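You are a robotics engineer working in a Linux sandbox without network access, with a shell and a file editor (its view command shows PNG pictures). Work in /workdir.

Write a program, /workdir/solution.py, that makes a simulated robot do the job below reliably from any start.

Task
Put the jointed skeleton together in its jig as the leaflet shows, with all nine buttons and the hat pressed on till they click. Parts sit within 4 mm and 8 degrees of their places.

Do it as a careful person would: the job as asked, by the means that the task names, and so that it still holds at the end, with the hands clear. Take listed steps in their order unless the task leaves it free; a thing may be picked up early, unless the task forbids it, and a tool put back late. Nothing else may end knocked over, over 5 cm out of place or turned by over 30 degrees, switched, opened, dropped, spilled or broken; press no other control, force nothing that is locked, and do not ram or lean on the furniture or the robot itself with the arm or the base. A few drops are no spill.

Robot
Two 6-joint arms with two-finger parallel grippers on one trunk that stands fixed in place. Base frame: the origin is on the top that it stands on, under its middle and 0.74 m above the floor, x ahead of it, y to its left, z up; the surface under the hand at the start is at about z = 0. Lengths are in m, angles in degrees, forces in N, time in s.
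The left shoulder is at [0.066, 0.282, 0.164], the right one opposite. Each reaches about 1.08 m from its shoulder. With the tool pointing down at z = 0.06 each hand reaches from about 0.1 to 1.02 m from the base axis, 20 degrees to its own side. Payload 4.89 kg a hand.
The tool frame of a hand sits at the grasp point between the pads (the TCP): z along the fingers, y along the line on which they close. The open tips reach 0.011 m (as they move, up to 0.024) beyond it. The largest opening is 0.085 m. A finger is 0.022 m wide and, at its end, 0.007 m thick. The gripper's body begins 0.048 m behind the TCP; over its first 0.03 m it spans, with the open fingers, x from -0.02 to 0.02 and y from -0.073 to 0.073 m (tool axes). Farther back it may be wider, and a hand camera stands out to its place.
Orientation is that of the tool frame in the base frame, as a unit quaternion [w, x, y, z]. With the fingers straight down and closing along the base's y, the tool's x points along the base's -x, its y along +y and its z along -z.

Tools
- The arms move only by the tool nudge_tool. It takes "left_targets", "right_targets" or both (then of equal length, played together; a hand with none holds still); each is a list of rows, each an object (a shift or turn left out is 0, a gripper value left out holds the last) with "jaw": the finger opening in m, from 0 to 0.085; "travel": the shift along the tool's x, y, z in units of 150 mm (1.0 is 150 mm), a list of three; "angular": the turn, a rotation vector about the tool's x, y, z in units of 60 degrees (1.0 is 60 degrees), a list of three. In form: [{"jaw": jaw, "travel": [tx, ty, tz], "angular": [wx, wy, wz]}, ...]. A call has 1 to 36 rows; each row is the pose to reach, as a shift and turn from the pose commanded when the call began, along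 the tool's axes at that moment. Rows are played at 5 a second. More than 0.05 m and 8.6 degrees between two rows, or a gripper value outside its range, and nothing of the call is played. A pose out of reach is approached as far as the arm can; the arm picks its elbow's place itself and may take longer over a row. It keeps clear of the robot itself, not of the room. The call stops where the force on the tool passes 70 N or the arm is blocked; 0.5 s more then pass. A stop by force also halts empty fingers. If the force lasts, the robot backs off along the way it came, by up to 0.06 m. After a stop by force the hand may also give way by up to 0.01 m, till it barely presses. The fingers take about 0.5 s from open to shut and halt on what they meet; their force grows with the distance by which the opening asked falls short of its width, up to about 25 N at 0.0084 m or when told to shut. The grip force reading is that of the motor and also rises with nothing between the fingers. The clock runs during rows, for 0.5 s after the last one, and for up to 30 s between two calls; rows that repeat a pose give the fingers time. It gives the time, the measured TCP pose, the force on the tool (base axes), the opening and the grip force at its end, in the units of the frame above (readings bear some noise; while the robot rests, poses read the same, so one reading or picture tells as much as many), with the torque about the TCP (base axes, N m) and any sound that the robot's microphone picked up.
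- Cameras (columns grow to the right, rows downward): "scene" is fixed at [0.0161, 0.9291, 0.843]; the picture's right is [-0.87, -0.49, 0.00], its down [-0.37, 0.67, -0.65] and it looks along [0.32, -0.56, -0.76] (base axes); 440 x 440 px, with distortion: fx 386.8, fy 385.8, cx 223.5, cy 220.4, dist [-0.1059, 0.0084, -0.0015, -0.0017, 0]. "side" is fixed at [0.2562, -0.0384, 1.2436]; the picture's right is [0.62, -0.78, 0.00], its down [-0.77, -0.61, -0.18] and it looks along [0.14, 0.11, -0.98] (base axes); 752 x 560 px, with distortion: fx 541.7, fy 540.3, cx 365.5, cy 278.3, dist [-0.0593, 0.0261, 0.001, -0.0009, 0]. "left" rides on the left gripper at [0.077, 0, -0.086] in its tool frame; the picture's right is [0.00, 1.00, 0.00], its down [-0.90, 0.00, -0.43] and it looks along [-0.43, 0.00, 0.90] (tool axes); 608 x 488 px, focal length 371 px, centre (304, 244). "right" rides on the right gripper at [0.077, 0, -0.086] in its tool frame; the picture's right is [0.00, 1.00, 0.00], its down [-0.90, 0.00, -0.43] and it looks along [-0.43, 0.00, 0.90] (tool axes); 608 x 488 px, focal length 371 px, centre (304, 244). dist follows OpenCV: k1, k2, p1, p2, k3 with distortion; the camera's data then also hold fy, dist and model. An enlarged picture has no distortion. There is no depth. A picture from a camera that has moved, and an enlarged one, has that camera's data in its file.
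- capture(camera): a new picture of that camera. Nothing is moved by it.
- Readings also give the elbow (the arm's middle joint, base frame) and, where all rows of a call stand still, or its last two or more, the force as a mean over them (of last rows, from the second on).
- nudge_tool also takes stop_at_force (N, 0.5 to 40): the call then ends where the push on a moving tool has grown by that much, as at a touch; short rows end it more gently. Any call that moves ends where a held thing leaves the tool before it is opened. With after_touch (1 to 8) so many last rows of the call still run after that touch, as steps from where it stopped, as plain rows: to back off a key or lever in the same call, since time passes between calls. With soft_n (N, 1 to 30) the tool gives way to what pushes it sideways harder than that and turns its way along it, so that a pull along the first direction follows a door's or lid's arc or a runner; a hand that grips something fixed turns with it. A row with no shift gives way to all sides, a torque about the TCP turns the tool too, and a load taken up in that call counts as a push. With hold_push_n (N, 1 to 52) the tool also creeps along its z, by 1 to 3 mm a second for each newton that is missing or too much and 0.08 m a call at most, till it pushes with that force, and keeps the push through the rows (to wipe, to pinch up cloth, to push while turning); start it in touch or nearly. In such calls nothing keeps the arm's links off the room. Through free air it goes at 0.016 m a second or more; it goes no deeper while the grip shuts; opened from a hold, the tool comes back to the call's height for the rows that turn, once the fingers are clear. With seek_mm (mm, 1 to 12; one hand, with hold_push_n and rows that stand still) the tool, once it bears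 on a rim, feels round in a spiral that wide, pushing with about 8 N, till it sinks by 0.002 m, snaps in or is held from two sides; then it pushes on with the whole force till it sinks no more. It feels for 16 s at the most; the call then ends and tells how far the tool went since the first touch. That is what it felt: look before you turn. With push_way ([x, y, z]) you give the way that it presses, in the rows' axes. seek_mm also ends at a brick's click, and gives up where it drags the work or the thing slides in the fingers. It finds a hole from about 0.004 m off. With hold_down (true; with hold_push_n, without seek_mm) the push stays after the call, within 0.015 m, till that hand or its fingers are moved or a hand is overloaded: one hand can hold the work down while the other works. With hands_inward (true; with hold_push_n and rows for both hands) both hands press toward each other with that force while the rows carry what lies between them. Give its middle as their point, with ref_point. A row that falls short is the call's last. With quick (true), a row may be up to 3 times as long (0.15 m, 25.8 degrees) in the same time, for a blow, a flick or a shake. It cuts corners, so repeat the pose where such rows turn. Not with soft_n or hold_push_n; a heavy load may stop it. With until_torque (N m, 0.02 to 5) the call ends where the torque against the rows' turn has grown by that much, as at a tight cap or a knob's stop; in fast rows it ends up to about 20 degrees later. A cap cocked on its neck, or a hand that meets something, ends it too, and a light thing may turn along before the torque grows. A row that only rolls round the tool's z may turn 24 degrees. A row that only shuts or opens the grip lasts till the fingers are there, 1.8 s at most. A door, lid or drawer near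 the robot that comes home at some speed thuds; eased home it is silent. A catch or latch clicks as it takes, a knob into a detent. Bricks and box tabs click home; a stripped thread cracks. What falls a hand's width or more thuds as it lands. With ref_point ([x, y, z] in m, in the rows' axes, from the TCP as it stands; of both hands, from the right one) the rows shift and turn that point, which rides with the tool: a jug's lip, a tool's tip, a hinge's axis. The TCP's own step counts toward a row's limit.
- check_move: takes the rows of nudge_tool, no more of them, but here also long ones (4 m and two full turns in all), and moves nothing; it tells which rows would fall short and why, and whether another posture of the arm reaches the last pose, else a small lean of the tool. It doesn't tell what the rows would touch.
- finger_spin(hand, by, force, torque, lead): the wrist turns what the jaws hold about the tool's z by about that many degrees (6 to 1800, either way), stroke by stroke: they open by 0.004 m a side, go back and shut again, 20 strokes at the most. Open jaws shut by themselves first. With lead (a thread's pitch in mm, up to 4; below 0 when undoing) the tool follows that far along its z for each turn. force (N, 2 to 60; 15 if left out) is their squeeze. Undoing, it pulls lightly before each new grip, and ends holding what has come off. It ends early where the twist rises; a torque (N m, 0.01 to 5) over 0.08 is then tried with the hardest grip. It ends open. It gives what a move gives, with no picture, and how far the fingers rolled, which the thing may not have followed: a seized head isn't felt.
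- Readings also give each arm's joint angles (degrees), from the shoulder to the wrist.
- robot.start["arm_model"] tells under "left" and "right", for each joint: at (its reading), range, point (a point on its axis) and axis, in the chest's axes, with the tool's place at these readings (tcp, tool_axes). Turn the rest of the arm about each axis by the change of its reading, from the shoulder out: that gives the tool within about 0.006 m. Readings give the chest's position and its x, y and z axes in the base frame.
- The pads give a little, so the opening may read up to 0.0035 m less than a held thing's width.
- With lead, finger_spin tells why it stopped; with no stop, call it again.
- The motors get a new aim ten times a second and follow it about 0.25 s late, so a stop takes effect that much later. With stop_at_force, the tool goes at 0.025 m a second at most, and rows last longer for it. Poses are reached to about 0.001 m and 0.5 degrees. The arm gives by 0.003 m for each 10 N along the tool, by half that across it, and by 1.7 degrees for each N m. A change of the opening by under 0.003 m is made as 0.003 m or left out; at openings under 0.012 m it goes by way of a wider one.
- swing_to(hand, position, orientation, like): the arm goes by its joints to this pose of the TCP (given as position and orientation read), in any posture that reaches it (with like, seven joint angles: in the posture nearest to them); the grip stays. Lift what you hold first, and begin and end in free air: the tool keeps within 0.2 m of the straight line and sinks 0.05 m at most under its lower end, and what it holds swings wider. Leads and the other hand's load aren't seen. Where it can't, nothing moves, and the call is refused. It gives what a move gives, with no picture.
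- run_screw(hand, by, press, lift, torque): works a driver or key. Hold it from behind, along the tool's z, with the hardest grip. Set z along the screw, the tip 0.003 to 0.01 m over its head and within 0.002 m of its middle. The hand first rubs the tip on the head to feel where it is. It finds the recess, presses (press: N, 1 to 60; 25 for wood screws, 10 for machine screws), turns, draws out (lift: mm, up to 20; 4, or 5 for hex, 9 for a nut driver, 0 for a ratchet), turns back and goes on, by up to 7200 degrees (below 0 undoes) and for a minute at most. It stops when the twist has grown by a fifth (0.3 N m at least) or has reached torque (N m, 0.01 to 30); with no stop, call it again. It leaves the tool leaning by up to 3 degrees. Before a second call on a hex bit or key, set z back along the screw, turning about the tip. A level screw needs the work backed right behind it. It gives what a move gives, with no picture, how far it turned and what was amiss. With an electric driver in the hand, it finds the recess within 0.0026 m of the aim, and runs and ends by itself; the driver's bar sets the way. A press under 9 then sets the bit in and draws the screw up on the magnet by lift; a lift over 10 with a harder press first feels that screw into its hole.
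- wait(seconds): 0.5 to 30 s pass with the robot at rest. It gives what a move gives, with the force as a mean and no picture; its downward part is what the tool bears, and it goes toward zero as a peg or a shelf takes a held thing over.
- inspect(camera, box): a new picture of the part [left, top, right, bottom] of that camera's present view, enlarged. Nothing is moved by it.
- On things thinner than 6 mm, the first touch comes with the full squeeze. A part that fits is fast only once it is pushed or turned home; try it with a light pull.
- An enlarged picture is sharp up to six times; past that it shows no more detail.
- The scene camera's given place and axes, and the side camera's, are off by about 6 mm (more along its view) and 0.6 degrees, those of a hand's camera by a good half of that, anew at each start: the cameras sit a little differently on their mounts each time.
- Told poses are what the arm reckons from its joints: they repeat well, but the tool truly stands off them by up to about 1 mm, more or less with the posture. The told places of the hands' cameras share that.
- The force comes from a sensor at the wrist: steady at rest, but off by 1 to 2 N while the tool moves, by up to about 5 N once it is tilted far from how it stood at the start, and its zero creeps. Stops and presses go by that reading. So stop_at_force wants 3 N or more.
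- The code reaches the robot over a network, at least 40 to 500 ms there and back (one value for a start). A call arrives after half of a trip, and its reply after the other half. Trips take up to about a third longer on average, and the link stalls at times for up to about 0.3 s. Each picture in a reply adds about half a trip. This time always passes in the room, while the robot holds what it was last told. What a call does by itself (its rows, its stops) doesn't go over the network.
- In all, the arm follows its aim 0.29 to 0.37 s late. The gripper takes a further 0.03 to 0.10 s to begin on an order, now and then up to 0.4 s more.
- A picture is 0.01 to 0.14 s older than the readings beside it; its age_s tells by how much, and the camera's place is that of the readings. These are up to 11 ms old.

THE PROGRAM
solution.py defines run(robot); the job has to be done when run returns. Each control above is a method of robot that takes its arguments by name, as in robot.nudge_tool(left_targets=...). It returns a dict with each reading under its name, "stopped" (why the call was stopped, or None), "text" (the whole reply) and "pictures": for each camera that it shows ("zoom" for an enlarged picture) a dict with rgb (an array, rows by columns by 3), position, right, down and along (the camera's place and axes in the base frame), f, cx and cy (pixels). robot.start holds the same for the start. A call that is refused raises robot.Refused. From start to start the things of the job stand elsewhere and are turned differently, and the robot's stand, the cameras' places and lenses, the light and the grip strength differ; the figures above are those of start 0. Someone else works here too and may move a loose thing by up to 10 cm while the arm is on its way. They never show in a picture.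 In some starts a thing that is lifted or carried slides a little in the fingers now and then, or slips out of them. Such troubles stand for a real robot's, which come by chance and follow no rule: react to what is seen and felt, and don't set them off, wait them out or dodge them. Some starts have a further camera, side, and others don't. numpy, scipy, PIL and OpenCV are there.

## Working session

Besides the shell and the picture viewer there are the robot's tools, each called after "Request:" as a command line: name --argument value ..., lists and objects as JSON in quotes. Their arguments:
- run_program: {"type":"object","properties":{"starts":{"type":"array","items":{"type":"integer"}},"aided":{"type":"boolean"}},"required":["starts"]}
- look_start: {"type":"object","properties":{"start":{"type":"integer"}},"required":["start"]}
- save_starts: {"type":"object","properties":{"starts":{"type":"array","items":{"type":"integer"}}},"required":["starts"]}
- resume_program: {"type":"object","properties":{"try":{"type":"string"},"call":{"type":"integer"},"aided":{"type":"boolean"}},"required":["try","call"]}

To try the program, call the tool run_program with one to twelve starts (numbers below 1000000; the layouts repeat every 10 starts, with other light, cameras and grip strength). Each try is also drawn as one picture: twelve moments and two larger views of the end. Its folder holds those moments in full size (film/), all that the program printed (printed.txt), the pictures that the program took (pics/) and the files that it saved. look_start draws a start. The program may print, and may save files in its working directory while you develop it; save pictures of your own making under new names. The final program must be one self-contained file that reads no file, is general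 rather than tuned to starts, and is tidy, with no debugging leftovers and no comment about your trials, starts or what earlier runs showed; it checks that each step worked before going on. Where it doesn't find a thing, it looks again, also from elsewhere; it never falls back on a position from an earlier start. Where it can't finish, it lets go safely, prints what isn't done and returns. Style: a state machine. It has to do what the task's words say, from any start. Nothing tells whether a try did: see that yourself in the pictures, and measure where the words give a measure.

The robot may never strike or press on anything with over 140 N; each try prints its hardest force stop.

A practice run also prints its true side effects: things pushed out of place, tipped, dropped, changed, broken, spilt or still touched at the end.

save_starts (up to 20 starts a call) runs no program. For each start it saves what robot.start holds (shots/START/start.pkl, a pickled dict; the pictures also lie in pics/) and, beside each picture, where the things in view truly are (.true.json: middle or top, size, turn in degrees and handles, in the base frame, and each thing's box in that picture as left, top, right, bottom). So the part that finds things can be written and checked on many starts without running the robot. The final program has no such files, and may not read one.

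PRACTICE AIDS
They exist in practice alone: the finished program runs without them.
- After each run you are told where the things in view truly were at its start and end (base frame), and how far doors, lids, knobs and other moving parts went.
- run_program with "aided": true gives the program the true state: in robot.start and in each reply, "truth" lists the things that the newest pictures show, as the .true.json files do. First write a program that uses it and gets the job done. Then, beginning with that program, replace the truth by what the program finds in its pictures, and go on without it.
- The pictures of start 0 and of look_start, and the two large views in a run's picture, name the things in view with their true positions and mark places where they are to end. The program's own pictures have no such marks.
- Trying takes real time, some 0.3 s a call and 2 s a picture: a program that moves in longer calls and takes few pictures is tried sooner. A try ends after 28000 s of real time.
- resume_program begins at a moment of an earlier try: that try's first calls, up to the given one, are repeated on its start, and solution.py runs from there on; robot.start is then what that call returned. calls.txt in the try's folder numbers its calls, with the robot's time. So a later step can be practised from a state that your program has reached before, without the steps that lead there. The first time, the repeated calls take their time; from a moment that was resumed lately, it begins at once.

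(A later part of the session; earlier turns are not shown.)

```bash
cd /workdir && cat src/60_job.py
```

```text
# ---------------------------------------------------------------- the job

def view(x, y, z, yaw, pitch=0):
    return flat(x, y, z, yaw) @ turn("y", pitch) @ DOWN


def mirrored(side, pose):
    mirror = mirror_of(side)
    return pose * mirror * mirror[:, None]


JIG_SEARCH = [view(0.36, y, 0.42, 0, 15) for y in (0.05, -0.2, 0.25)]
JIG_VIEWS = [(90, -90, 0.34, 0), (50, -60, 0.13, 0), (0, -60, 0.14, 90), (10, -130, 0.14, -90), (-50, -120, 0.13, 180),
             (-40, -80, 0.3, 180)]                        # u, v, height and yaw, from the jig's origin
OVERVIEWS = [(0, -115, 0.24, 0), (0, -115, 0.24, 180)]
SURVEY = [view(0.2, 0.17, 0.36, -140, 10), view(0.5, 0.53, 0.38, 0, 5), view(0.36, 0.46, 0.38, 165, 5)]
SECOND_SURVEY = [view(0.58, 0.3, 0.38, 45, 5), view(0.4, 0.64, 0.3, 10, 10), view(0.27, 0.66, 0.3, 150, 0),
                 view(0.26, 0.16, 0.32, -160, 5), view(0.56, 0.05, 0.38, 0, 10), view(0.36, 0.2, 0.34, 20, 10)]
LOOK, CARRY = 0.06, 0.048                                 # heights for a look at a part, and of a carried part
DETOUR = 8                                                # the cost of setting a part aside to take it anew
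OFFERS = 3                                                # how often a part is offered to its seat in one grip
TRIES = 24                                                # fresh starts and setbacks, for each step


@dataclass(eq=False)
class Plan:
    thing: Thing
    arm: Arm
    grip: Grip
    idle: np.ndarray                                      # the posture in which the other arm waits
    offers: int                                           # those that are left; with none, the part is set aside
    cost: float

    @property
    def tool(self):
        return self.thing.pose @ self.grip.hold

    @property
    def descent(self):
        return [raised(self.tool, height) for height in np.linspace(LOOK, 0, 6)]


def lift_from(pose):
    """How far a part is lifted from a pose to be carried."""
    return max(CARRY - pose[2, 3], 0.026)


def tightness(spare):
    """The cost of having only so much room to spare."""
    return np.interp(spare, (0, 3 * MM, AMPLE), (20, 10, 0), left=np.inf)


class Job:
    """The state machine. Each state is a method that returns the next state, or None at the end."""

    def __init__(self, robot):
        self.robot = robot
        self.arms = {side: Arm(robot, side) for side in ("left", "right")}
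        self.arm = self.arms["left"]                      # the one at work
        self.room, self.table = Room(), Table()
        self.step = self.plan = None
        self.hold = None                                  # the tool's pose in the frame of the part that it holds
        self.seat = self.goal = None                      # where that part is to go: as noted, and as the hand sees it
        self.lost_at = None                               # where a part was last known to be
        self.measured = False                             # no bone has been touched since the pegs were measured
        self.tries, self.misses = Counter(), Counter()    # by step
        self.failed = []                                  # the plans that have failed with the part at hand

    def run(self):
        state = self.begin
        while state:
            try:
                state = state()
            except (Setback, self.robot.Refused) as setback:
                print(f"{self.step or 'Setting up'}: {setback}")
                if state == self.finish:
                    break
                state = self.finish if not self.may_try() else self.make_room if isinstance(setback, Cramped) else self.recover
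        missing = [step for step in STEPS if step not in self.table.fitted]
        print(f"Not done: {', '.join(missing)}." if missing else "The skeleton is put together.")

    def may_try(self):
        self.tries[self.step] += 1 if self.step else TRIES // 4
        return self.tries[self.step] < TRIES

    @property
    def shape(self):
        return STEPS[self.step]

    @property
    def load(self):
        """The held part as balls in the tool's frame."""
        if self.hold is None:
            return None
        shape = self.plan.thing.shape
        centres = apply(inverse(self.hold), shape.rim[::20] - (0, 0, shape.height / 2))
        return np.c_[centres, np.full(len(centres), 0.012)]

    # ------------------------------------------------------------ getting about

    def other(self, arm):
        return self.arms[opposite(arm.side)]

    def travel(self, arm, pose, opening=None, then=()):
        """Takes a hand to a pose, if the robot allows a way there and on through further poses. Tells whether it does."""
        for poses in self.room.routes(arm.side, arm.posture, posture_of(arm.side, pose), self.other(arm).posture, self.load):
            if arm.allows([*poses, *then]):
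                arm.follow(poses, opening)
                return True
            if then and arm.allows(poses):
                break
        return False

    def rest(self, arm, posture=RESTS[0]):
        there = np.abs((arm.posture - posture) / (2, 0.01, 0.01, 3, 3, 3)).max() < 1
        return there or self.travel(arm, Figure(arm.side, posture).tool[0])

    def clear_way(self, arm, idle=RESTS[0]):
        """Sends the other arm to wait in a posture. If this arm stands in its way, it draws back first."""
        return self.rest(self.other(arm), idle) or self.rest(arm) and self.rest(self.other(arm), idle)

    def spare(self, arm, tools, idle=RESTS[0], load=None):
        """The least clearance over each series of tool poses (the last axis of poses)."""
        postures = posture_of(arm.side, tools.reshape(-1, 4, 4))
        return self.room.clearance(arm.side, postures, idle, load).reshape(tools.shape[:-2]).min(-1)

    # ------------------------------------------------------------ looking

    def look_from(self, arm, pose):
        """A picture from a pose, or None if the hand can't get there."""
        if self.spare(arm, pose[None]) < 0 or not self.clear_way(arm) or not self.travel(arm, pose, 0.085):
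            return None
        self.arm = arm
        return arm.picture()

    def over_jig(self, u, v, height, yaw):
        return view(*apply(self.table.jig, (u * MM, v * MM, 0))[:2], height, yaw)

    def views_over(self, arm, place):
        """A low and a high pose from which a hand can see a place, as far as there is room for them."""
        away = place[:2] - BASE[:2] * mirror_of(arm.side)[:2]
        x, y = place[:2] + away * (np.clip(np.linalg.norm(away), 0.3, 0.8) / np.linalg.norm(away) - 1)
        for height, yaws in ((0.2, (0, 45, -45, 90, -90)), (0.3, (180, 135, -135, 90, -90))):
            poses = [view(x, y, height, yaw_of(arm.aim @ DOWN) + yaw) for yaw in yaws]
            yield from [pose for pose in poses if self.spare(arm, pose[None]) > AMPLE / 2][:1]

    def beside_leaflet(self, picture):
        return picture.behind(self.room.leaflet, LEAFLET.solids)

    def look_round(self, arm, pose, shapes=KIT):
        """Notes what can be seen from a pose. Enlarged pictures are exposed anew, so they show what glare hides."""
        picture = self.look_from(arm, pose)
        if picture is None:
            return None
        picture = self.beside_leaflet(picture)
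        self.table.note(picture, shapes)
        glare = picture.behind_things([self.table.plate]).glare()
        for _ in range(6):
            density = cv2.blur(np.float32(glare), (130, 130), borderType=cv2.BORDER_CONSTANT)
            _, most, _, (column, row) = cv2.minMaxLoc(cv2.GaussianBlur(density, (0, 0), 10))
            if most < 0.08:
                break
            self.table.note(self.beside_leaflet(arm.enlarge(column, row, 95)), shapes)
            glare[max(row - 60, 0):row + 60, max(column - 75, 0):column + 75] = 0
        return picture

    def look_for_part(self, arm, pose):
        """Tells whether one more part for the present step can be seen from a pose."""
        known = len(self.table.lying(self.shape))
        picture = self.look_round(arm, pose, [self.shape])
        if picture and len(self.table.lying(self.shape)) <= known:
            self.table.note_stray(picture, self.shape)
        return len(self.table.lying(self.shape)) > known

    def from_two_sides(self, picture, thing):
        """One picture leaves the height and tilt of a part in doubt. This adds a second, if there is room for it."""
        arm, here = self.arm, self.arm.aim
        aside = max((here @ shift(0, way, 0) for way in (0.05, -0.05)), key=lambda pose: self.spare(arm, pose[None], self.plan.idle))
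        if self.spare(arm, aside[None], self.plan.idle) < 0 or not arm.allows([aside]):
            return [picture]
        arm.follow(arm.line(aside, 0.02))
        other = arm.picture(thing)
        arm.follow(arm.line(here, 0.02))
        return [picture, other]

    def examine(self, picture, thing):
        """A bone or the hat as a close picture shows it, or None if it isn't there."""
        seen = level = picture.fit(thing.shape, levelled(thing.pose), LEVEL, 5 * MM)
        askew = picture.fit(thing.shape, thing.pose, ASKEW, 6 * MM)
        if askew.match > level.match + 0.15 or thing.askew and askew.pose[2, 3] > 4 * MM:
            if not thing.upside_down:
                others = self.from_two_sides(picture, thing)[1:]
                fits = [picture.fit(thing.shape, shift(0, 0, rise) @ thing.pose, ASKEW, 6 * MM, others) for rise in (0, -0.01, 0.01)]
                askew = picture.fit(thing.shape, max(fits, key=lambda fit: fit.match).pose, ASKEW, 2 * MM, others)
            seen = askew
        if seen.match < 0.74 or seen.share < 0.3:
            return None
        if self.shape is FOREARM:
            level.shape = askew.shape = BACKS[FOREARM] if picture.shows_back(seen) else FOREARM
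        return replace(askew, askew=True) if seen is askew or seen.upside_down else replace(level, pose=levelled(level.pose))

    def examine_button(self, picture, thing):
        """A button as a close picture shows it, or None if it isn't there."""
        yaw = yaw_of(thing.pose)
        level = picture.fit(BUTTON, levelled(thing.pose), LEVEL, 5 * MM)
        if level.match > 0.9 and not picture.shows_hole(level.pose @ shift(0, 0, 11 * MM)):
            return Thing(BUTTON, flat(*level.pose[:2, 3], 0, yaw))
        others = [other for other in (*self.table.loose, *self.table.fitted.values()) if other is not thing and other.shape.tint != "pale"]
        body = tumbled_button([view.behind_things(others) for view in self.from_two_sides(picture, thing)], thing.middle)
        if body is None:
            return None
        (x, y, z), top = body[:3, 3], body[:3, 2]
        facing = top @ (body - picture.camera)[:3, 3] / np.linalg.norm((body - picture.camera)[:3, 3])
        if abs(facing) > 0.35:
            top = top * np.sign(facing) * (1 if picture.shows_hole(body @ shift(0, 0, -5.5 * MM * np.sign(facing))) else -1)
        elif top @ (thing.pose[:3, 1] + 2 * thing.pose[:3, 2]) < 0:
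            top = -top
        if top[2] > 0.75:
            return Thing(BUTTON, flat(x, y, z - 6 * MM, yaw), askew=z > 9 * MM or top[2] < 0.95)
        if top[2] > -0.75:
            yaw = np.degrees(np.arctan2(top[1], top[0])) - 90
        elif not thing.upside_down:
            yaw = yaw_of(self.arm.aim) - 90
        return Thing(TOPPLED_BUTTON, flat(x, y, max(z - 8 * MM, 0), yaw), askew=True)

    # ------------------------------------------------------------ planning

    def plans_for(self, thing):
        """The ways to take a thing."""
        grips = GRIPS[thing.shape]
        holds = np.array([grip.hold for grip in grips])
        tools = thing.pose @ holds
        series = np.stack([raised(tools, height) for height in (0, LOOK / 3, LOOK)], 1)
        costs = np.interp(self.table.crowding(thing, grips) / MM, (-12, -1, 3), (80, 8, 0)) + [grip.cost for grip in grips]
        costs += [3 * (apply(inverse(hold), thing.shape.middle)[0] < -0.025) for hold in holds]      # hidden by the fingers
        fits = np.array([grip.direct for grip in grips])
        seated = np.array(self.table.seats(self.step))[None] @ holds[fits][:, None]
        seated = np.stack([seated, raised(seated, CARRY)], 2)
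        plans = []
        for arm in self.arms.values():
            postures = posture_of(arm.side, tools)
            effort = np.abs(postures[:, 5]) / 200 + postures[:, 1] + (arm is not self.arm)
            for plan in self.failed:
                effort += [2 * (plan.arm is arm and plan.grip is grip) + (plan.grip.place == grip.place) for grip in grips]
            best = np.full(len(grips), np.inf)
            for rank, idle in enumerate(RESTS):
                spare, onward = self.spare(arm, series, idle), np.full(len(grips), np.inf)
                if thing.upside_down:
                    onward[fits] = 0
                elif spare.max() > 0 and not thing.askew:
                    onward[fits] = tightness(self.spare(arm, seated, idle).max(1)) / 2
                total = costs + effort + 0.5 * rank + tightness(spare) + np.minimum(onward, DETOUR)
                plans += [Plan(thing, arm, grips[i], idle, OFFERS * (onward[i] < DETOUR), total[i]) for i in np.flatnonzero(total < best)]
                best = np.minimum(best, total)
                if best.min() < 3 or spare.max() < -0.5:
                    break
        return plans

    # ------------------------------------------------------------ the states

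    def begin(self):
        for arm in self.arms.values():
            arm.follow(arm.line(shift(0, 0, max(0.36 - arm.pose[2, 3], 0)) @ arm.aim, 0.03))
        return self.find_jig

    def find_jig(self):
        for arm in self.arms.values():
            for pose in JIG_SEARCH:
                picture = self.look_from(arm, mirrored(arm.side, pose))
                for thing in distinct(picture.search([JIG], freedom=LOOSE)) if picture else []:
                    self.table.jig = levelled(thing.pose)
                    return self.survey
        raise Setback("the jig isn't to be seen")

    def survey(self):
        """Each hand in turn calibrates its camera on the jig and looks over its side of the table."""
        edges = []
        for arm in self.arms.values():
            pictures = []
            for place in JIG_VIEWS:
                picture = self.look_from(arm, self.over_jig(*place))
                pictures += [picture] if picture else []
                if picture and self.room.leaflet is None:
                    self.room.leaflet = next((thing.pose for thing in distinct(picture.search([LEAFLET], freedom=LOOSE))), None)
            if len(pictures) < 4 or self.room.leaflet is None:
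                raise Setback("the jig or the leaflet isn't seen from enough sides")
            arm.correction, jig, match = calibrate(pictures, self.table.jig)
            if match < 0.8:
                raise Setback("the pictures of the jig don't agree")
            self.table.jig = levelled(jig)
            self.room.leaflet = levelled(pictures[0].fit(LEAFLET, self.room.leaflet, LOOSE, 8 * MM).pose)
            for picture in (pictures[0], pictures[-1]):
                self.table.note(self.beside_leaflet(picture))
            pictures = [self.look_round(arm, mirrored(arm.side, pose)) for pose in SURVEY]
            edges += [picture.table_edge() for picture in pictures if picture]
        self.room.wall = min(filter(None, edges), default=self.room.wall)
        for arm in (self.arm, self.other(self.arm)):
            for pose in SECOND_SURVEY:
                if not self.table.complete:
                    self.look_round(arm, mirrored(arm.side, pose))
        return self.choose

    def choose(self):
        """Takes up the next step of the leaflet, and brings a hand over a part for it."""
        self.plan = None
        self.step = next((step for step in STEPS if step not in self.table.fitted), None)
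        if self.step is None or not self.may_try():
            return self.finish
        if self.step not in SLOTS and not self.measured:
            return self.measure
        plans = [plan for thing in self.table.lying(self.shape) for plan in self.plans_for(thing)]
        for plan in sorted(plans, key=lambda plan: (not plan.thing.askew, plan.cost))[:60]:
            if self.clear_way(plan.arm, plan.idle) and self.travel(plan.arm, plan.descent[0], plan.grip.opening, plan.descent):
                self.plan, self.arm = plan, plan.arm
                return self.approach
        return self.search

    def measure(self):
        """Measures the fitted bones against each other, and so their pegs."""
        self.measured = True
        for arm in (self.arm, self.other(self.arm)):
            for place in OVERVIEWS:
                picture = self.look_from(arm, self.over_jig(*place))
                if picture:
                    self.table.remeasure(picture)
                    return self.choose
        return self.choose

    def search(self):
        """Looks from further places until a part for the step shows."""
        for arm in (self.arm, self.other(self.arm)):
            poses = [self.over_jig(*place) for place in OVERVIEWS] + [mirrored(arm.side, pose) for pose in SURVEY + SECOND_SURVEY]
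            if any(self.look_for_part(arm, pose) for pose in poses):
                return self.choose
        print(f"{self.step}: no part for it is found within reach")
        return self.finish

    def look_nearby(self):
        """Looks for a part that has been moved or has slipped, from over its last place."""
        place, self.lost_at = self.lost_at, None
        for arm in (self.arm, self.other(self.arm)):
            poses = list(self.views_over(arm, place))
            if any(self.look_for_part(arm, pose) for pose in poses) or len(poses) > 1:
                break
        return self.choose

    def approach(self):
        """Looks closely whether the part still lies as noted, and just how."""
        noted = self.plan.thing
        examine = self.examine_button if self.shape is BUTTON else self.examine
        seen = examine(self.arm.picture(noted), noted)
        self.table.loose.remove(noted)
        if seen is None:
            self.lost_at = noted.middle
            raise Setback("the part is no longer where it was")
        self.table.loose.append(seen)
        self.plan.thing = seen
        as_planned = (seen.shape, seen.askew) == (noted.shape, noted.askew) and angle_between(seen.pose, noted.pose) < 25
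        as_planned &= seen.upside_down or abs(seen.middle - noted.middle)[2] < 3 * MM
        return self.grasp if as_planned and self.arm.allows(self.plan.descent) else self.choose

    def grasp(self):
        arm, plan, tool = self.arm, self.plan, self.plan.tool
        doubt = 2 * MM if plan.thing.askew else 0
        arm.settle(raised(tool, plan.thing.shape.height + 3 * MM + doubt))
        arm.feel(deeper(tool, doubt), 6, 2.5 * MM)
        self.table.loose.remove(plan.thing)
        self.lost_at = plan.thing.middle
        if arm.short_of(tool) > 3 * MM + doubt:
            raise Setback("the fingers met something on the way down")
        arm.grip(0)
        if not -4.5 * MM < arm.opening - plan.grip.width < 2 * MM:
            raise Setback("the fingers didn't close on the part")
        along, _, depth = (inverse(tool) @ arm.pose)[:3, 3]
        self.hold, self.lost_at = plan.grip.hold @ shift(along, 0, depth), None
        self.table.vacated += [plan.thing] * (not plan.thing.askew)
        arm.retreat(lift_from(plan.thing.pose))
        return self.set_aside if not plan.offers else self.turn_over if plan.thing.upside_down else self.carry

    def turn_over(self):
        """Turns a part that lay the wrong way up, sets it on the table and lets it tip the rest of the way."""
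        arm = self.arm
        self.plan.offers = 0
        standing = self.plan.thing.shape.turned @ self.hold
        arm.follow(arm.line(shift(0, 0, 0.08) @ arm.aim, 0.02))
        for things in self.table.free_spots(self.shape, arm.pose):
            tools = np.array([thing.pose for thing in things]) @ standing
            series = np.stack([shift(0, 0, rise) @ tools for rise in (0.06, 0.01)], 1)
            spare = self.spare(arm, series, self.plan.idle, self.load)
            best = np.argmax(spare)
            if spare[best] > 0.7 * AMPLE and self.travel(arm, series[best, 0], then=[tools[best]]):
                arm.play(arm.line(shift(0, 0, -5 * MM) @ tools[best], 3 * MM), stop_at_force=3)
                arm.grip(0.05)
                self.hold, self.lost_at = None, things[best].middle
                arm.follow(arm.line(shift(0, 0, 0.08) @ arm.aim, 0.02))
                return self.look_nearby
        return self.set_aside

    def set_aside(self):
        """Lays the held part on a free spot, from which it can be taken in a grip that suits the jig."""
        arm = self.arm
        self.plan.offers, self.failed = 0, [self.plan]
        for roomy in (True, False):
            for things in self.table.free_spots(self.plan.thing.shape, arm.pose @ inverse(self.hold)):
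                tools = np.array([thing.pose for thing in things]) @ self.hold
                series = np.stack([raised(tools, CARRY), tools], 1)
                costs = tightness(self.spare(arm, series, self.plan.idle, self.load))
                best = np.argmin(costs + np.abs(posture_of(arm.side, tools)[:, 5] - arm.posture[5]) / 400)
                if costs[best] == np.inf or roomy and not any(plan.cost < DETOUR for plan in self.plans_for(things[best])):
                    continue
                if self.travel(arm, series[best, 0], then=[tools[best]]):
                    arm.follow(arm.line(raised(tools[best], 0.02), 0.015))
                    arm.feel(deeper(tools[best], 8 * MM), 3, 2.5 * MM)
                    self.table.loose.append(things[best])
                    self.release()
                    return self.choose
        self.plan.offers = int(self.plan.grip.direct and not self.plan.thing.upside_down)
        raise Setback("there is no free spot on the table")

    def release(self):
        self.arm.grip(self.arm.opening + 2 * PLAY)
        self.hold = None
        self.arm.retreat(LOOK, 0.025)

    def carry(self):
        """Takes the part over its seat."""
        arm, seats = self.arm, self.table.seats(self.step)
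        self.plan.offers -= 1
        tools = np.array(seats) @ self.hold
        series = np.stack([raised(tools, lift_from(seats[0])), tools], 1)
        costs = tightness(self.spare(arm, series, self.plan.idle, self.load))
        for i in np.argsort(costs + np.abs(posture_of(arm.side, tools)[:, 5] - arm.posture[5]) / 40):
            if costs[i] < np.inf and self.travel(arm, series[i, 0], then=[tools[i]]):
                self.seat = seats[i]
                return self.sight
        self.plan.offers = 0
        raise Setback("there is no clear way to the jig")

    def sight(self):
        """Measures how the part lies in the fingers, and where its seat is."""
        arm, shape = self.arm, self.shape
        picture = arm.picture()
        freedom = np.array([2, 2, 0.3, 1, 1, 0.1] if shape is BUTTON else [3, 3, 0.4, 8, 8, 20]) * MM
        fit = picture.fit_or_askew if shape.tint == "pale" else picture.fit
        held = fit(shape, arm.pose @ inverse(self.hold), freedom, 3 * MM)
        if tilt_of(held.pose) > 6 and self.step in SLOTS:  # it hangs from the fingers, and swings back as it is set down
            pinch = shift(*self.plan.grip.place, PLATE / 2)
            held.pose = flat(*(held.pose @ pinch)[:2, 3], (arm.pose @ inverse(self.hold) @ pinch)[2, 3], yaw_of(held.pose)) @ inverse(pinch)
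        picky = self.tries[self.step] < 3                 # later on, a new grip would hardly be better
        if held.match < (0.65 if picky else 0.3) or tilt_of(held.pose) > (2 if picky and self.step not in SLOTS else 6):
            self.plan.offers = 0
            raise Setback("the part doesn't lie right in the fingers")
        self.hold = inverse(held.pose) @ arm.pose
        self.goal = self.table.offset(picture.behind_things([held])) @ self.seat
        return self.insert

    def insert(self):
        """Lowers the part onto its seat. After several misses, it tries a little to this side and to that."""
        arm, snaps = self.arm, self.shape in (BUTTON, HAT)
        misses = self.misses[self.step]
        aside = MM * COMPASS[68 * misses % len(COMPASS)] * (misses > 1 and self.plan.offers < OFFERS - 1)
        tool = shift(*aside, 0) @ self.goal @ self.hold
        arm.clicked = False
        arm.settle(raised(tool, 0.011 if self.step in SLOTS else 0.009 if snaps else 0.017))
        arm.feel(deeper(tool, 2 * MM), 7)
        if arm.short_of(tool) > (4.5 if self.step in SLOTS else 3) * MM and not (snaps and arm.clicked):
            self.misses[self.step] += 1
            raise Setback("the part doesn't go down on its seat")
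        if snaps and not arm.clicked:
            arm.feel(deeper(tool, 7 * MM), 25)
        self.release()
        return self.press if snaps and not arm.clicked else self.check

    def press(self):
        """Presses a part that hasn't clicked yet with the tips of the shut fingers."""
        arm = self.arm
        top = self.goal @ shift(0, 0, 11 * MM if self.shape is BUTTON else PLATE)
        tool = view(*top[:2, 3], top[2, 3] + tip_at(0), yaw_of(arm.aim @ DOWN))
        arm.grip(0)
        arm.settle(raised(tool, 0.01))
        arm.feel(deeper(tool, 0.013), 40)
        arm.retreat(LOOK, 0.025)
        arm.grip(self.plan.grip.opening)
        return self.check

    def check(self):
        """Looks whether the part lies in its seat, and notes just how."""
        shape, picture = self.shape, self.arm.picture()
        offset = self.table.offset(picture.behind(self.seat, shape.solids))
        free = picture.fit(shape, offset @ self.seat, np.array([3, 3, 2, 30, 30, 50]) * MM, 3 * MM)
        pose = inverse(offset) @ picture.fit(shape, offset @ self.seat, SEATED, 3 * MM).pose
        there = free.match > (0.74 if shape.tint == "pale" else 0.6) and distance(pose, self.seat) < 3 * MM and tilt_of(free.pose) < 3
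        if not there and not (self.arm.clicked and shape in (BUTTON, HAT)):
            self.lost_at = self.seat[:3, 3]
            raise Setback("the part isn't in its place")
        self.table.fitted[self.step] = Thing(shape, levelled(pose, self.seat[2, 3]) if there else self.seat)
        self.measured &= shape is BUTTON and len(self.table.fitted) < len(STEPS) - 1
        self.failed = []
        return self.choose

    def make_room(self):
        """Sends the other arm as far out of the way as it goes."""
        if self.rest(self.other(self.arm), RESTS[-1]) and self.plan:
            self.plan.idle = RESTS[-1]
        return self.recover

    def recover(self):
        """Gets the hand clear after a setback. A part that is still held is offered again or laid down, a lost one looked for."""
        arm, plan = self.arm, self.plan
        if self.step is None:
            return self.begin
        if plan is None:
            return self.choose
        if self.hold is not None:
            self.measured = False
            arm.grip(0)
            part = arm.pose @ inverse(self.hold)
            if arm.opening > plan.grip.width / 2:
                arm.retreat(max(CARRY - part[2, 3], 0))
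                return self.carry if plan.offers else self.set_aside
            self.hold, self.lost_at = None, apply(part, self.shape.middle)
        self.failed.append(plan)
        self.plan = None
        if arm.pose[2, 3] < 0.075:
            arm.grip(max(arm.opening + PLAY, plan.grip.opening))
            arm.retreat(LOOK)
        return self.choose if self.lost_at is None else self.look_nearby

    def finish(self):
        """Lets go of what may still be held, and takes both hands clear."""
        if self.hold is not None:
            self.arm.feel(raised(self.arm.aim, -(self.arm.pose @ inverse(self.hold))[2, 3]), 4)
            self.release()
        for arm in (self.arm, self.other(self.arm)):
            self.rest(arm)


def run(robot):
    Job(robot).run()
```

```bash
cd /workdir && cat src/00_head.py src/10_parts.py
```

```text
"""Assembles the jointed skeleton in its jig, in the order of the leaflet.

Lengths are in metres (the drawings of the parts in millimetres), angles in degrees, and a pose is a
4 x 4 matrix in the base frame.
"""
from collections import Counter
from copy import copy
from dataclasses import dataclass, replace

import cv2
import numpy as np
from scipy.spatial.transform import Rotation

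MM = 0.001


# ---------------------------------------------------------------- geometry

def turn(axis, angle):
    """Pose (or stack of poses) turned about the x, y or z axis."""
    angle = np.radians(angle)
    i, j = {"x": (1, 2), "y": (2, 0), "z": (0, 1)}[axis]
    pose = np.broadcast_to(np.eye(4), np.shape(angle) + (4, 4)).copy()
    pose[..., i, i] = pose[..., j, j] = np.cos(angle)
    pose[..., j, i] = np.sin(angle)
    pose[..., i, j] = -np.sin(angle)
    return pose


def shift(x, y, z):
    pose = np.eye(4)
    pose[:3, 3] = x, y, z
    return pose


def flat(x, y, z, yaw):
    """Pose of something that lies level."""
    return shift(x, y, z) @ turn("z", yaw)


def twist(step):
    """Pose from a shift and a rotation vector in radians."""
    pose = shift(*step[:3])
    pose[:3, :3] = Rotation.from_rotvec(step[3:6]).as_matrix()
    return pose


def untwist(pose):
    return np.r_[pose[:3, 3], Rotation.from_matrix(pose[:3, :3]).as_rotvec()]


def inverse(pose):
    return np.linalg.inv(pose)


def apply(pose, points):
    return np.asarray(points) @ pose[:3, :3].T + pose[:3, 3]


def yaw_of(pose):
    return np.degrees(np.arctan2(pose[1, 0], pose[0, 0]))


def levelled(pose, z=0.0):
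    return flat(*pose[:2, 3], z, yaw_of(pose))


def tilt_of(pose):
    return np.degrees(np.arccos(np.clip(pose[2, 2], -1, 1)))


def angle_between(a, b):
    return np.degrees(np.linalg.norm(untwist(inverse(a) @ b)[3:]))


def distance(a, b):
    """Horizontal distance of two poses."""
    return np.linalg.norm(a[:2, 3] - b[:2, 3])


def wrap(angle):
    return (angle + 180) % 360 - 180


def segment_distance(points, start, end):
    way = end - start
    part = ((points - start) * way).sum(-1) / np.maximum((way * way).sum(-1), 1e-12)
    return np.linalg.norm(points - start - np.clip(part, 0, 1)[..., None] * way, axis=-1)


DOWN = turn("y", 180)



# ---------------------------------------------------------------- the parts

PLATE, PEG_TOP, JIG_TOP = 8 * MM, 22 * MM, 8.9 * MM
COMPASS = turn("z", np.arange(0, 360, 2.0))[:, :2, 0]


def pair(u, v, radius):
    return [(u, v, radius), (-u, v, radius)]


class Shape:
    """A flat part, drawn as a union of convex hulls of circles (u, v, radius), with its origin on its underside."""

    def __init__(self, name, hulls, tint="pale", height=PLATE, pegs=(), peg_top=PEG_TOP, symmetry=1, printed=False,
                 lean=np.eye(4)):
        self.name, self.tint, self.height, self.symmetry = name, tint, height, symmetry
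        self.wall = 0 if printed else height
        self.rest = np.eye(4)                             # how it lies on the table
        self.turned = None                                # if that's the wrong way up, the pose from which it tips right
        self.hulls = [np.array(hull, float) * MM for hull in hulls]
        self.bounds = [(hull[:, :2] @ COMPASS.T + hull[:, 2:]).max(0) for hull in self.hulls]
        self.pegs = np.array([(u * MM, v * MM, peg_top) for u, v in pegs]).reshape(-1, 3)
        self.top = peg_top if pegs else height
        rims = [self.rim_of(hull) for hull in self.hulls]
        self.solids = [prism(points[::2], 0, height) for points, _ in rims]
        self.solids += [prism(peg[:2] + 3.2 * MM * COMPASS[::20], height, peg_top) for peg in self.pegs]
        points, normals = (np.concatenate(column) for column in zip(*rims))
        outer = np.sort(self.hull_gaps(points), 0)[1:].min(0, initial=1.0) > 0.6 * MM
        outer &= points[:, 0] * lean[2, 0] < 0.08        # of a leaning board only the foot is looked for
        self.rim = apply(lean, np.c_[points[outer], np.full(outer.sum(), height)])
        self.normals = apply(lean, np.c_[normals[outer], np.zeros(outer.sum())])
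        self.tangents = np.cross(self.normals, lean[:3, 2])
        self.level = self.rim[:, 2] < height + 0.01
        self.middle = (self.rim[self.level].min(0) + self.rim[self.level].max(0)) / 2
        self.radius = np.linalg.norm(self.rim[self.level] - self.middle, axis=1).max()

    @staticmethod
    def rim_of(hull):
        """Points a millimetre apart round a hull, and their outward normals."""
        farthest = hull[(hull[:, :2] @ COMPASS.T + hull[:, 2:]).argmax(0)]
        corners = farthest[:, :2] + farthest[:, 2:] * COMPASS
        corners = np.r_[corners, corners[:1]]
        run = np.r_[0, np.cumsum(np.linalg.norm(np.diff(corners, axis=0), axis=1))]
        steps = np.linspace(0, run[-1], round(run[-1] / MM), endpoint=False)
        points = np.stack([np.interp(steps, run, corners[:, i]) for i in (0, 1)], 1)
        along = np.roll(points, -1, 0) - np.roll(points, 1, 0)
        return points, along[:, ::-1] * (1, -1) / np.linalg.norm(along, axis=1, keepdims=True)

    def hull_gaps(self, points):
        reach = points[..., :2] @ COMPASS.T
        return np.array([(reach - bound).max(-1) for bound in self.bounds])

    def gap(self, points):
        """How far points of the part's own frame lie outside its outline (below 0: inside)."""
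        return self.hull_gaps(points).min(0)


def prism(points, low, high):
    return np.concatenate([np.c_[points, np.full(len(points), z)] for z in (low, high)])


def link_bone(name, length):
    ends = [[(0, length / 2, 11)], [(0, -length / 2, 11)]]
    return Shape(name, ends + [[(0, length / 2, 6.85), (0, -length / 2, 6.85)]], symmetry=2)


def shin_bone(name, toe):
    return Shape(name, [[(0, 0, 11)], [(0, 0, 6.8), (0, -67, 6.8)], [(0, -69, 9), (toe, -73, 5.5)]], pegs=[(0, 0)])


def pivot_on_end(bone, angle):
    """A bone's pose when its peg's end is lifted while the other end stays on the table."""
    end = shift(0, bone.rim[:, 1].min(), 0)
    return end @ turn("x", angle) @ inverse(end)


def back_of(bone):
    """The same bone as it lies upside down, propped up by its peg."""
    back = Shape(f"back of the {bone.name}", [hull * (-1, 1, 1) / MM for hull in bone.hulls])
    back.rest = pivot_on_end(back, 10)
    back.turned = pivot_on_end(bone, 70) @ shift(0, 0, PLATE) @ turn("y", 180)
    return back


RIB_CAGE = Shape(
    "rib cage",
    [[(0, 0, 11)], [(46, -22, 11)], [(-46, -22, 11)], [(0, -8, 8), (0, -120, 8)],
     pair(37, -21, 6) + pair(34.6, -57.4, 6) + pair(16, -71, 13), pair(28, -127, 11) + pair(23, -116, 6) + [(0, -132, 10)]],
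    pegs=[(0, 0), (46, -22), (-46, -22), (28, -127), (-28, -127)])
FOREARM = Shape(
    "forearm",
    [[(0, 0, 11)], [(0, 0, 6.8), (0, -55, 6.8)], [(0, -60, 11.5)], [(0, -79, 3.5), (0, -60, 5)]]
    + [[(14.1 * s, -72.6, 3.1), (8.1 * s, -60.5, 3.1)] for s in (1, -1)]
    + [[(6.9 * s, -77.6, 3.3), (4 * s, -60.5, 5)] for s in (1, -1)],
    pegs=[(0, 0)])
LEFT_SHIN, RIGHT_SHIN = shin_bone("left shin", -26), shin_bone("right shin", 26)
UPPER_ARM, THIGH = link_bone("upper arm", 66), link_bone("thigh", 82)
SKULL = Shape("skull", [[(0, 0, 11)], [(0, 0, 7), (0, 20, 7)], [(0, 50, 27)] + pair(7.7, 23.1, 8.3)],
              pegs=[(0, 68)], peg_top=14 * MM)
HAT = Shape("hat", [pair(24, -2, 4.2), pair(15, 2, 0.1) + pair(16.9, 29.9, 0.1)], tint="purple")
BUTTON = Shape("button", [[(0, 0, 8)]], tint="orange", height=9.3 * MM, symmetry=360)
BUTTON_BODY = MM * np.concatenate([np.c_[radius * COMPASS[::6], np.full(30, z)]      # about its middle, the hole below
                                   for radius, z in ((7.3, -5.8), (8, -5), (8, 3.5), (4.5, 5), (0, 5.8))])
TOPPLED_BUTTON = Shape("toppled button", [[(0, 0, 8)]], tint="orange", height=16 * MM)      # its +v side is to come up
TOPPLED_BUTTON.turned = shift(0, 0, 8 * MM) @ turn("x", 80) @ shift(0, 0, -8 * MM)
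KIT = {RIB_CAGE: 1, FOREARM: 2, LEFT_SHIN: 1, RIGHT_SHIN: 1, UPPER_ARM: 2, THIGH: 2, SKULL: 1, BUTTON: 9, HAT: 1}
BACKS = {bone: back_of(bone) for bone in (FOREARM, LEFT_SHIN, RIGHT_SHIN)}      # the narrow ones can roll over in a fall


def slot(u, v, yaw):
    return flat(u * MM, v * MM, JIG_TOP, yaw)


SLOTS = {                                               # the places printed on the jig; sides as the leaflet shows them
    "rib cage": (RIB_CAGE, slot(0, 0, 0)),
    "left forearm": (FOREARM, slot(-95, -66.3, -8)), "right forearm": (FOREARM, slot(95, -66.3, 14)),
    "left shin": (LEFT_SHIN, slot(-52, -205.4, 6)), "right shin": (RIGHT_SHIN, slot(52, -205.4, -6))}
JOINTS = {                                              # the part that bears a joint's peg, and which of its pegs
    "neck": ("rib cage", 0), "left shoulder": ("rib cage", 2), "right shoulder": ("rib cage", 1),
    "left elbow": ("left forearm", 0), "right elbow": ("right forearm", 0),
    "left hip": ("rib cage", 4), "right hip": ("rib cage", 3),
    "left knee": ("left shin", 0), "right knee": ("right shin", 0)}
LINKS = {f"{side} {shape.name}": (shape, f"{side} {upper}", f"{side} {lower}")
         for shape, upper, lower in ((UPPER_ARM, "shoulder", "elbow"), (THIGH, "hip", "knee")) for side in ("left", "right")}
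STEPS = {**{name: entry[0] for name, entry in (SLOTS | LINKS).items()}, "skull": SKULL,
         **{f"{joint} button": BUTTON for joint in JOINTS}, "hat": HAT}


def jig_print(*names):
    hulls = [np.c_[apply(SLOTS[name][1], hull * (1, 1, 0))[:, :2], hull[:, 2]] for name in names for hull in SLOTS[name][0].hulls]
    return Shape("jig", [hull / MM for hull in hulls], height=JIG_TOP, printed=True)


JIG, PRINTS = jig_print(*SLOTS), {name: jig_print(name) for name in SLOTS}
PINS = {RIB_CAGE: [(0, 14), (14, 0), (45, -46), (42, -127), (0, -145), (31, 50)],      # in pairs about each slot
        FOREARM: [(0, 14), (14, -3), (10, -42)],
        **dict.fromkeys((LEFT_SHIN, RIGHT_SHIN), [(0, 14), (14, -4), (10, -50)])}
JIG_PLATE = Shape("jig's plate", [pair(135, 125, 0.5) + pair(135, -313, 0.5)], height=JIG_TOP, peg_top=JIG_TOP + PLATE,
                  pegs=[apply(pose, (side * u * MM, v * MM, 0))[:2] / MM
                        for shape, pose in SLOTS.values() for u, v in PINS[shape] for side in (1, -1)])

LEAFLET_WIDTH, LEAFLET_HEIGHT, LEAFLET_SLOPE = 0.426, 0.305, 60
LEAFLET = Shape("leaflet", [[(x / MM, y / MM, 0.1) for x in (0, LEAFLET_HEIGHT) for y in (-LEAFLET_WIDTH / 2, LEAFLET_WIDTH / 2)]],
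                height=2 * MM, printed=True, lean=turn("y", -LEAFLET_SLOPE))
LEAFLET.solids = [np.r_[apply(turn("y", -LEAFLET_SLOPE), LEAFLET.solids[0]), LEAFLET.solids[0] * (0.62, 1, 1)]]


@dataclass(eq=False)
class Thing:
    shape: Shape
    pose: np.ndarray
    match: float = 1.0                                  # how much of its outline in view a picture confirmed
    share: float = 1.0                                  # how much of its outline was in view
    askew: bool = False                                 # it doesn't lie flat on the table

    @property
    def trust(self):
        return self.match * self.share ** 0.4

    @property
    def upside_down(self):
        return self.shape.turned is not None

    @property
    def middle(self):
        return apply(self.pose, self.shape.middle)

    def gap(self, points):
        return self.shape.gap(apply(inverse(self.pose), points))

    def overlaps(self, other):
        return (self.gap(other.outline) < MM).mean() > 0.25

    @property
    def outline(self):
        return apply(self.pose, self.shape.rim[::4])

    @property
    def extent(self):
        return (self.outline[:, :2] @ COMPASS.T).max(0)
```

```bash
cd /workdir && cat src/20_vision.py
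```

```text
# ---------------------------------------------------------------- seeing

TABLE_AREA = np.array([(-0.06, -0.86), (0.8, 0.86)])
LEVEL = np.array([9, 9, 0.5, 1, 1, 200]) * MM          # how freely a fit may shift (m) and turn (rad) a part
LOOSE = np.array([15, 15, 8, 20, 20, 200]) * MM
ASKEW = np.array([9, 9, 6, 150, 150, 200]) * MM
SEATED = np.array([2, 2, 0.1, 0.5, 0.5, 40]) * MM


def tip_at(opening):
    """How far the fingertips reach beyond the TCP."""
    return np.interp(opening, (0.03, 0.045, 0.06, 0.085), (0.0238, 0.0218, 0.019, 0.011))


def finger_solids(opening):
    tip, inner = tip_at(opening), opening / 2 - 1.5 * MM
    pad = [(0.012, inner, tip + MM), (0.012, inner + 0.011, tip + MM), (0.012, inner + 0.017, tip - 0.016),
           (0.012, inner, tip - 0.04), (0.012, inner + 0.018, tip - 0.04)]
    link = [(0.016, inner + 0.001, tip - 0.036), (0.012, inner + 0.031, tip - 0.042), (0.02, 0.006, -0.06), (0.01, 0.07, -0.07)]
    return [np.r_[np.multiply(part, (1, side, 1)), np.multiply(part, (-1, side, 1))]
            for part in (pad, link) for side in (1, -1)]


def camera_pose(data):
    pose = shift(*data["position"])
    pose[:3, :3] = Rotation.from_matrix(np.c_[data["right"], data["down"], data["along"]]).as_matrix()
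    return pose


class Picture:
    """A picture from a hand's camera, with a mask of what the fingers and other things hide."""

    def __init__(self, data, correction):
        self.rgb = np.float32(data["rgb"])
        red, green, blue = cv2.split(self.rgb)
        self.tints = {"pale": red, "warm": red - blue, "orange": red - 0.6 * (green + blue),
                      "purple": np.log(self.rgb + 15) @ np.float32([120, -150, 30])}
        self.told = camera_pose(data)
        self.camera = self.told @ correction
        self.focal, self.centre = data["f"], np.array([data["cx"], data["cy"]]) - 0.5
        self.hidden = np.zeros(self.rgb.shape[:2], np.float32)

    def project(self, points):
        local = (points - self.camera[:3, 3]) @ self.camera[:3, :3]
        return np.float32(self.centre + self.focal * local[..., :2] / np.maximum(local[..., 2:], 5 * MM))

    def pixel_size(self, point):
        return max((point - self.camera[:3, 3]) @ self.camera[:3, 2], 0.05) / self.focal

    def sample(self, image, points):
        return cv2.remap(image, self.project(points), None, cv2.INTER_LINEAR, borderMode=cv2.BORDER_REPLICATE)

    def shows(self, points):
        return cv2.remap(self.hidden, self.project(points), None, cv2.INTER_LINEAR, borderValue=1.0) == 0

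    def behind(self, pose, solids):
        """The same picture, in which these convex solids hide what lies behind them."""
        other = copy(self)
        other.hidden = self.hidden.copy()
        for solid in solids:
            outline = cv2.convexHull(self.project(apply(pose, solid)))
            cv2.fillConvexPoly(other.hidden, np.int32(outline.round()), 1.0)
        return other

    def behind_things(self, things):
        return self.behind(np.eye(4), [apply(thing.pose, solid) for thing in things for solid in thing.shape.solids])

    def tint_for(self, shape, floor):
        """The tint in which a part stands out. On the table a button does so by its warmth, even in bright light."""
        return self.tints["warm" if shape is BUTTON and floor < PLATE / 2 else shape.tint]

    def fall(self, points, tint):
        """How steeply a tint falls off along each row of points."""
        profiles = cv2.GaussianBlur(self.sample(tint, points), (7, 3), 1.2, sigmaY=0.6)
        return np.maximum(profiles[:, :-2] - profiles[:, 2:], 0) * self.shows(points[:, 1:-1])

    def edges(self, shape, pose, reach):
        """Looks for a shape's outline within reach of a pose. A wall that faces the camera shows two edges.

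        Gives the outline points that have an edge, the normals of the planes of sight through these edges, the
        points' offsets from the planes, which of them face the camera, and how many points were in view.
        """
        rim, normals = apply(pose, shape.rim), shape.normals @ pose[:3, :3].T
        step = max(0.5 * self.pixel_size(rim.mean(0)), 0.1 * MM)
        count = int(np.ceil(reach / step)) + 3
        points = rim[:, None] + step * np.arange(-count, count + 1)[:, None] * normals[:, None]
        in_view = self.shows(points[:, count - 3:count + 4]).all(1)
        tint = self.tint_for(shape, pose[2, 3])
        fall = self.fall(points, tint)
        facing = (((self.camera[:3, 3] - rim) * normals).sum(1) > 0) & (shape.wall > 0)
        fall[facing] += self.fall(points - shape.wall * pose[:3, 2], tint)[facing]
        nearness = 1 - 0.5 * np.linspace(-1, 1, fall.shape[1]) ** 2
        best = (fall * nearness)[:, 1:-1].argmax(1) + 1
        before, peak, after = (fall[np.arange(len(rim)), best + i] for i in (-1, 0, 1))
        offset = (best + 1 - count + np.clip((after - before) / (4 * peak - 2 * before - 2 * after + 1e-6), -1, 1)) * step
        found = in_view & (peak > max(3.0, 0.15 * np.percentile(peak, 70)))
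        planes = np.cross(rim - self.camera[:3, 3], shape.tangents @ pose[:3, :3].T)
        planes /= (planes * normals).sum(1, keepdims=True)
        return rim[found], planes[found], offset[found], facing[found], in_view.sum()

    def fit(self, shape, pose, freedom=LEVEL, reach=4 * MM, others=()):
        """The thing of this shape that lies near a pose, as this and perhaps other pictures show it."""
        motion, match, share = align([(picture, Thing(shape, pose)) for picture in (self, *others)], freedom, reach)
        return Thing(shape, motion @ pose, match, share)

    def fit_or_askew(self, shape, pose, freedom, reach):
        """The same, but if the outline agrees much better with that of a part that lies askew, it gives that."""
        level, askew = self.fit(shape, pose, freedom, reach), self.fit(shape, pose, ASKEW, 5 * MM)
        return replace(askew, askew=True) if askew.match > max(level.match + 0.1, 0.8) else level

    def shows_back(self, forearm):
        """Tells the back of a forearm from its face, which has a dark line along it."""
        u, v = np.meshgrid(np.linspace(-4, 4, 17) * MM, np.arange(-40, -20, 2) * MM)
        points = apply(forearm.pose, np.dstack([u, v, 0 * u + PLATE]))
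        profiles = self.sample(self.rgb, points)[self.shows(points).all(1), :, 2]
        if len(profiles) < 3:
            return forearm.upside_down
        profile = np.median(profiles, 0)
        return profile.min() > 0.85 * min(profile[0], profile[-1])

    def shows_hole(self, face):
        """Tells the underside of a button from its top."""
        rings = np.array([apply(face, np.c_[radius * MM * COMPASS, np.zeros(len(COMPASS))]) for radius in (2, 4.6)])
        inner, outer = np.log(self.sample(self.rgb[..., 0], rings) + 10)
        return np.mean(outer - inner) > 0.14

    def orange_patch(self, point):
        """How far the orange patch next to a point reaches in each direction of the picture, if there is one."""
        redness = cv2.GaussianBlur(np.log((self.rgb[..., 0] + 15) / (self.rgb[..., 1] + 15)), (0, 0), 1)
        mask = cv2.morphologyEx(np.uint8((redness > 0.38) & (self.hidden == 0)), cv2.MORPH_OPEN, np.ones((5, 5)))
        rims = [rim[:, 0] for rim in cv2.findContours(mask, cv2.RETR_EXTERNAL, cv2.CHAIN_APPROX_NONE)[0]
                if 6 * MM < cv2.minEnclosingCircle(rim)[1] * self.pixel_size(point) < 14 * MM]
        rim = min(rims, key=lambda rim: np.linalg.norm(rim.mean(0) - self.project(point)), default=None)
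        return None if rim is None else (rim @ COMPASS.T).max(0)

    def has_colour(self, thing):
        """Tells a bone from its print on the jig, and a button from other round things, by how much yellower it is."""
        rim, normals = thing.shape.rim, thing.shape.normals
        rings = np.array([apply(thing.pose, rim + way * normals) for way in (-3 * MM, 4 * MM)])
        inner, outer = self.sample(self.rgb, rings)[:, self.shows(rings).all(0)] + 1
        yellower = np.median(np.log(inner[:, 1] / inner[:, 2] * outer[:, 2] / outer[:, 1])) if len(inner) else 0
        return thing.shape is HAT or yellower > (0.4 if thing.shape is BUTTON else 0.13)

    def glare(self):
        """The mask of what is too bright to show much."""
        return cv2.morphologyEx(np.uint8(self.rgb[..., 2] > 215), cv2.MORPH_OPEN, np.ones((9, 9))) * (self.hidden == 0)

    def table_edge(self):
        """How far ahead the table ends, if the picture shows that."""
        x, y = np.meshgrid(np.arange(0.62, 0.9, 2 * MM), np.arange(-0.6, 0.6, 5 * MM))
        points = np.dstack([x, y, 0 * x])
        profiles = self.sample(self.tints["warm"], points)[self.shows(points).all(1)]
        return x[0, np.median(np.diff(profiles), 0).argmax()] if len(profiles) > 15 else None

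    def search(self, shapes, floor=0.0, freedom=LEVEL, trust=0.8):
        """Finds the things of these shapes that lie at about the height of a floor."""
        cell = 2 * MM
        grid = np.stack(np.meshgrid(*(np.arange(low, high, cell) for low, high in TABLE_AREA.T)), -1)
        found = []
        for shape in shapes:
            points = np.dstack([grid, np.full(grid.shape[:2], floor + shape.height)])
            in_view = np.uint8(self.shows(points))
            left, top, width, height = cv2.boundingRect(in_view)
            if min(width, height) < 10:
                continue
            crop = np.s_[top:top + height, left:left + width]
            blur = 0.4 * cell / self.pixel_size(points[crop].mean((0, 1)))
            view = self.sample(cv2.GaussianBlur(self.tint_for(shape, floor), (0, 0), blur), points[crop])
            slope = np.dstack(np.gradient(cv2.GaussianBlur(view, (0, 0), 0.8))[::-1])
            slope *= cv2.erode(in_view[crop], np.ones((3, 3)))[..., None] / (np.linalg.norm(slope, axis=2, keepdims=True) + 4)
            for row, column, yaw in best_matches(slope, shape, cell):
                pose = flat(*grid[crop][row, column], floor, yaw) @ shift(*-shape.middle[:2], 0)
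                found.append(self.fit(shape, pose, freedom, 3 * MM + shape.radius / 30))
        return [thing for thing in found if thing.trust > trust]


def best_matches(slope, shape, cell):
    """The cells and turns at which a shape's outline agrees best with a field of edge directions."""
    size = int(shape.radius / cell) + 2
    yaws = np.arange(0, 360 / shape.symmetry, 360 / np.ceil(shape.radius / (1.2 * MM)))
    rim, normals, scores = shape.rim[shape.level] - shape.middle, shape.normals[shape.level], []
    for yaw in yaws:
        columns, rows = np.int32(apply(turn("z", yaw), rim)[:, :2].T / cell + size + 0.5)
        kernel = np.zeros((2 * size + 1, 2 * size + 1, 2), np.float32)
        np.add.at(kernel, (rows, columns), apply(turn("z", yaw), -normals)[:, :2] / len(rows))
        scores.append(sum(cv2.filter2D(slope[..., i], -1, kernel[..., i], borderType=cv2.BORDER_CONSTANT) for i in (0, 1)))
    best = np.max(scores, 0)
    peaks = np.argwhere((best > 0.33) & (best == cv2.dilate(best, np.ones((7, 7)))))
    peaks = sorted(peaks, key=lambda peak: -best[tuple(peak)])[:KIT.get(shape, 1) + 8]
    return [(row, column, yaws[np.argmax([score[row, column] for score in scores])]) for row, column in peaks]


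def align(sights, freedom, reach):
    """Moves things together until their outlines lie on the edges of their pictures.

    Gives the motion, the share of the outlines in view that then has an edge, and the share that is in view.
    """
    middle = np.mean([thing.middle for _, thing in sights], 0)
    grain = max(0.6 * sights[0][0].pixel_size(middle), 0.25 * MM)
    stiffness = np.diag(np.r_[freedom, 0.2 * grain] ** -2.0)
    motion, gone = np.eye(4), np.zeros(7)
    for reach in np.maximum(reach * np.array([1, 1, 0.6, 0.4, 0.25, 0.15, 0.15]), 1.5 * grain):
        *columns, in_view = zip(*(picture.edges(thing.shape, motion @ thing.pose, reach) for picture, thing in sights))
        points, planes, offsets, facing = (np.concatenate(column) for column in columns)
        pivot = apply(motion, middle)
        slopes = np.c_[planes, np.cross(points - pivot, planes), np.ones(len(points))]
        step = robust_step(slopes, offsets - gone[6], max(reach / 3, 0.5 * grain) * (1 + facing), stiffness, gone)
        motion = shift(*pivot) @ twist(step) @ shift(*-pivot) @ motion
        gone += step
    matched = (np.abs(offsets - gone[6]) < 1.5 * grain).sum()
    return motion, matched / max(sum(in_view), 15), sum(in_view) / sum(len(thing.shape.rim) for _, thing in sights)


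def robust_step(slopes, offsets, noise, stiffness, gone):
    """A least-squares step that gives little weight to stray edges and is held back by a prior."""
    step = np.zeros(len(gone))
    for _ in range(4):
        weights = 1 / (noise ** 2 + (offsets - slopes @ step) ** 2) / 4
        step = np.linalg.solve(slopes.T * weights @ slopes + stiffness, slopes.T * weights @ offsets - stiffness @ gone)
    return step


def tumbled_button(pictures, near):
    """The pose of the body of a button that lies any way up, from its silhouettes, or None. Its ends may be swapped."""
    patches = [picture.orange_patch(near) for picture in pictures]
    if any(patch is None for patch in patches):
        return None
    weights, origins = [np.diag([0, 0, 1e-3])], [near]
    for picture, patch in zip(pictures, patches):
        ray = picture.camera[:3, :3] @ np.r_[2 * patch @ COMPASS / len(COMPASS) - picture.centre, picture.focal]
        weights.append(np.eye(3) - np.outer(ray, ray) / (ray @ ray))
        origins.append(picture.camera[:3, 3])
    middle = np.linalg.solve(sum(weights), sum(weight @ origin for weight, origin in zip(weights, origins)))

    def misfit(pose):
        body = apply(pose, BUTTON_BODY)
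        errors = np.array([(picture.project(body) @ COMPASS.T).max(0) for picture in pictures]) - patches
        return np.std(errors + np.roll(errors, len(COMPASS) // 2, 1)) * pictures[0].pixel_size(middle)

    pose = min((flat(*middle, yaw) @ turn("x", tilt) for tilt in range(0, 91, 10) for yaw in range(0, 360, 10)), key=misfit)
    return pose if misfit(pose) < 1.5 * MM and 0 < middle[2] < 0.05 else None


def distinct(things):
    """Of things that overlap, keeps the one that was seen best."""
    kept = []
    for thing in sorted(things, key=lambda thing: -thing.trust):
        near = [other for other in kept if np.linalg.norm(other.middle - thing.middle) < other.shape.radius + thing.shape.radius]
        if not any(other.overlaps(thing) for other in near):
            kept.append(thing)
    return kept


def calibrate(pictures, jig):
    """Finds how a hand's camera really sits, and the jig with it, from pictures of the jig's print."""
    correction, jig, gone = np.eye(4), levelled(jig), np.zeros(13)
    stiffness = np.diag((np.array([5, 5, 5, 10, 10, 10, 50, 50, 0.01, 2, 2, 100, 0.1]) * MM) ** -2.0)
    for round_ in range(8):
        slopes, offsets = [], []
        middle = apply(jig, JIG.middle)
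        for picture in pictures:
            picture.camera = picture.told @ correction
            seen = picture.fit(JIG, jig, LOOSE, 12 * MM).pose if round_ < 3 else jig
            points, planes, offset, *_ = picture.edges(JIG, seen, 2 * MM)
            offset += ((points - apply(jig @ inverse(seen), points)) * planes).sum(1)
            local, sights = apply(inverse(picture.camera), points), planes @ picture.camera[:3, :3]
            slopes.append(np.c_[-sights, -np.cross(local, sights), planes, np.cross(points - middle, planes), np.ones(len(points))])
            offsets.append(offset - gone[12])
        step = robust_step(np.concatenate(slopes), np.concatenate(offsets), 3 * MM if round_ < 2 else 0.4 * MM, stiffness, gone)
        correction = correction @ twist(step)
        jig = shift(*middle) @ twist(step[6:]) @ shift(*-middle) @ jig
        gone += step
    for picture in pictures:
        picture.camera = picture.told @ correction
    return correction, jig, np.mean(np.abs(np.concatenate(offsets)) < 0.7 * MM)
```

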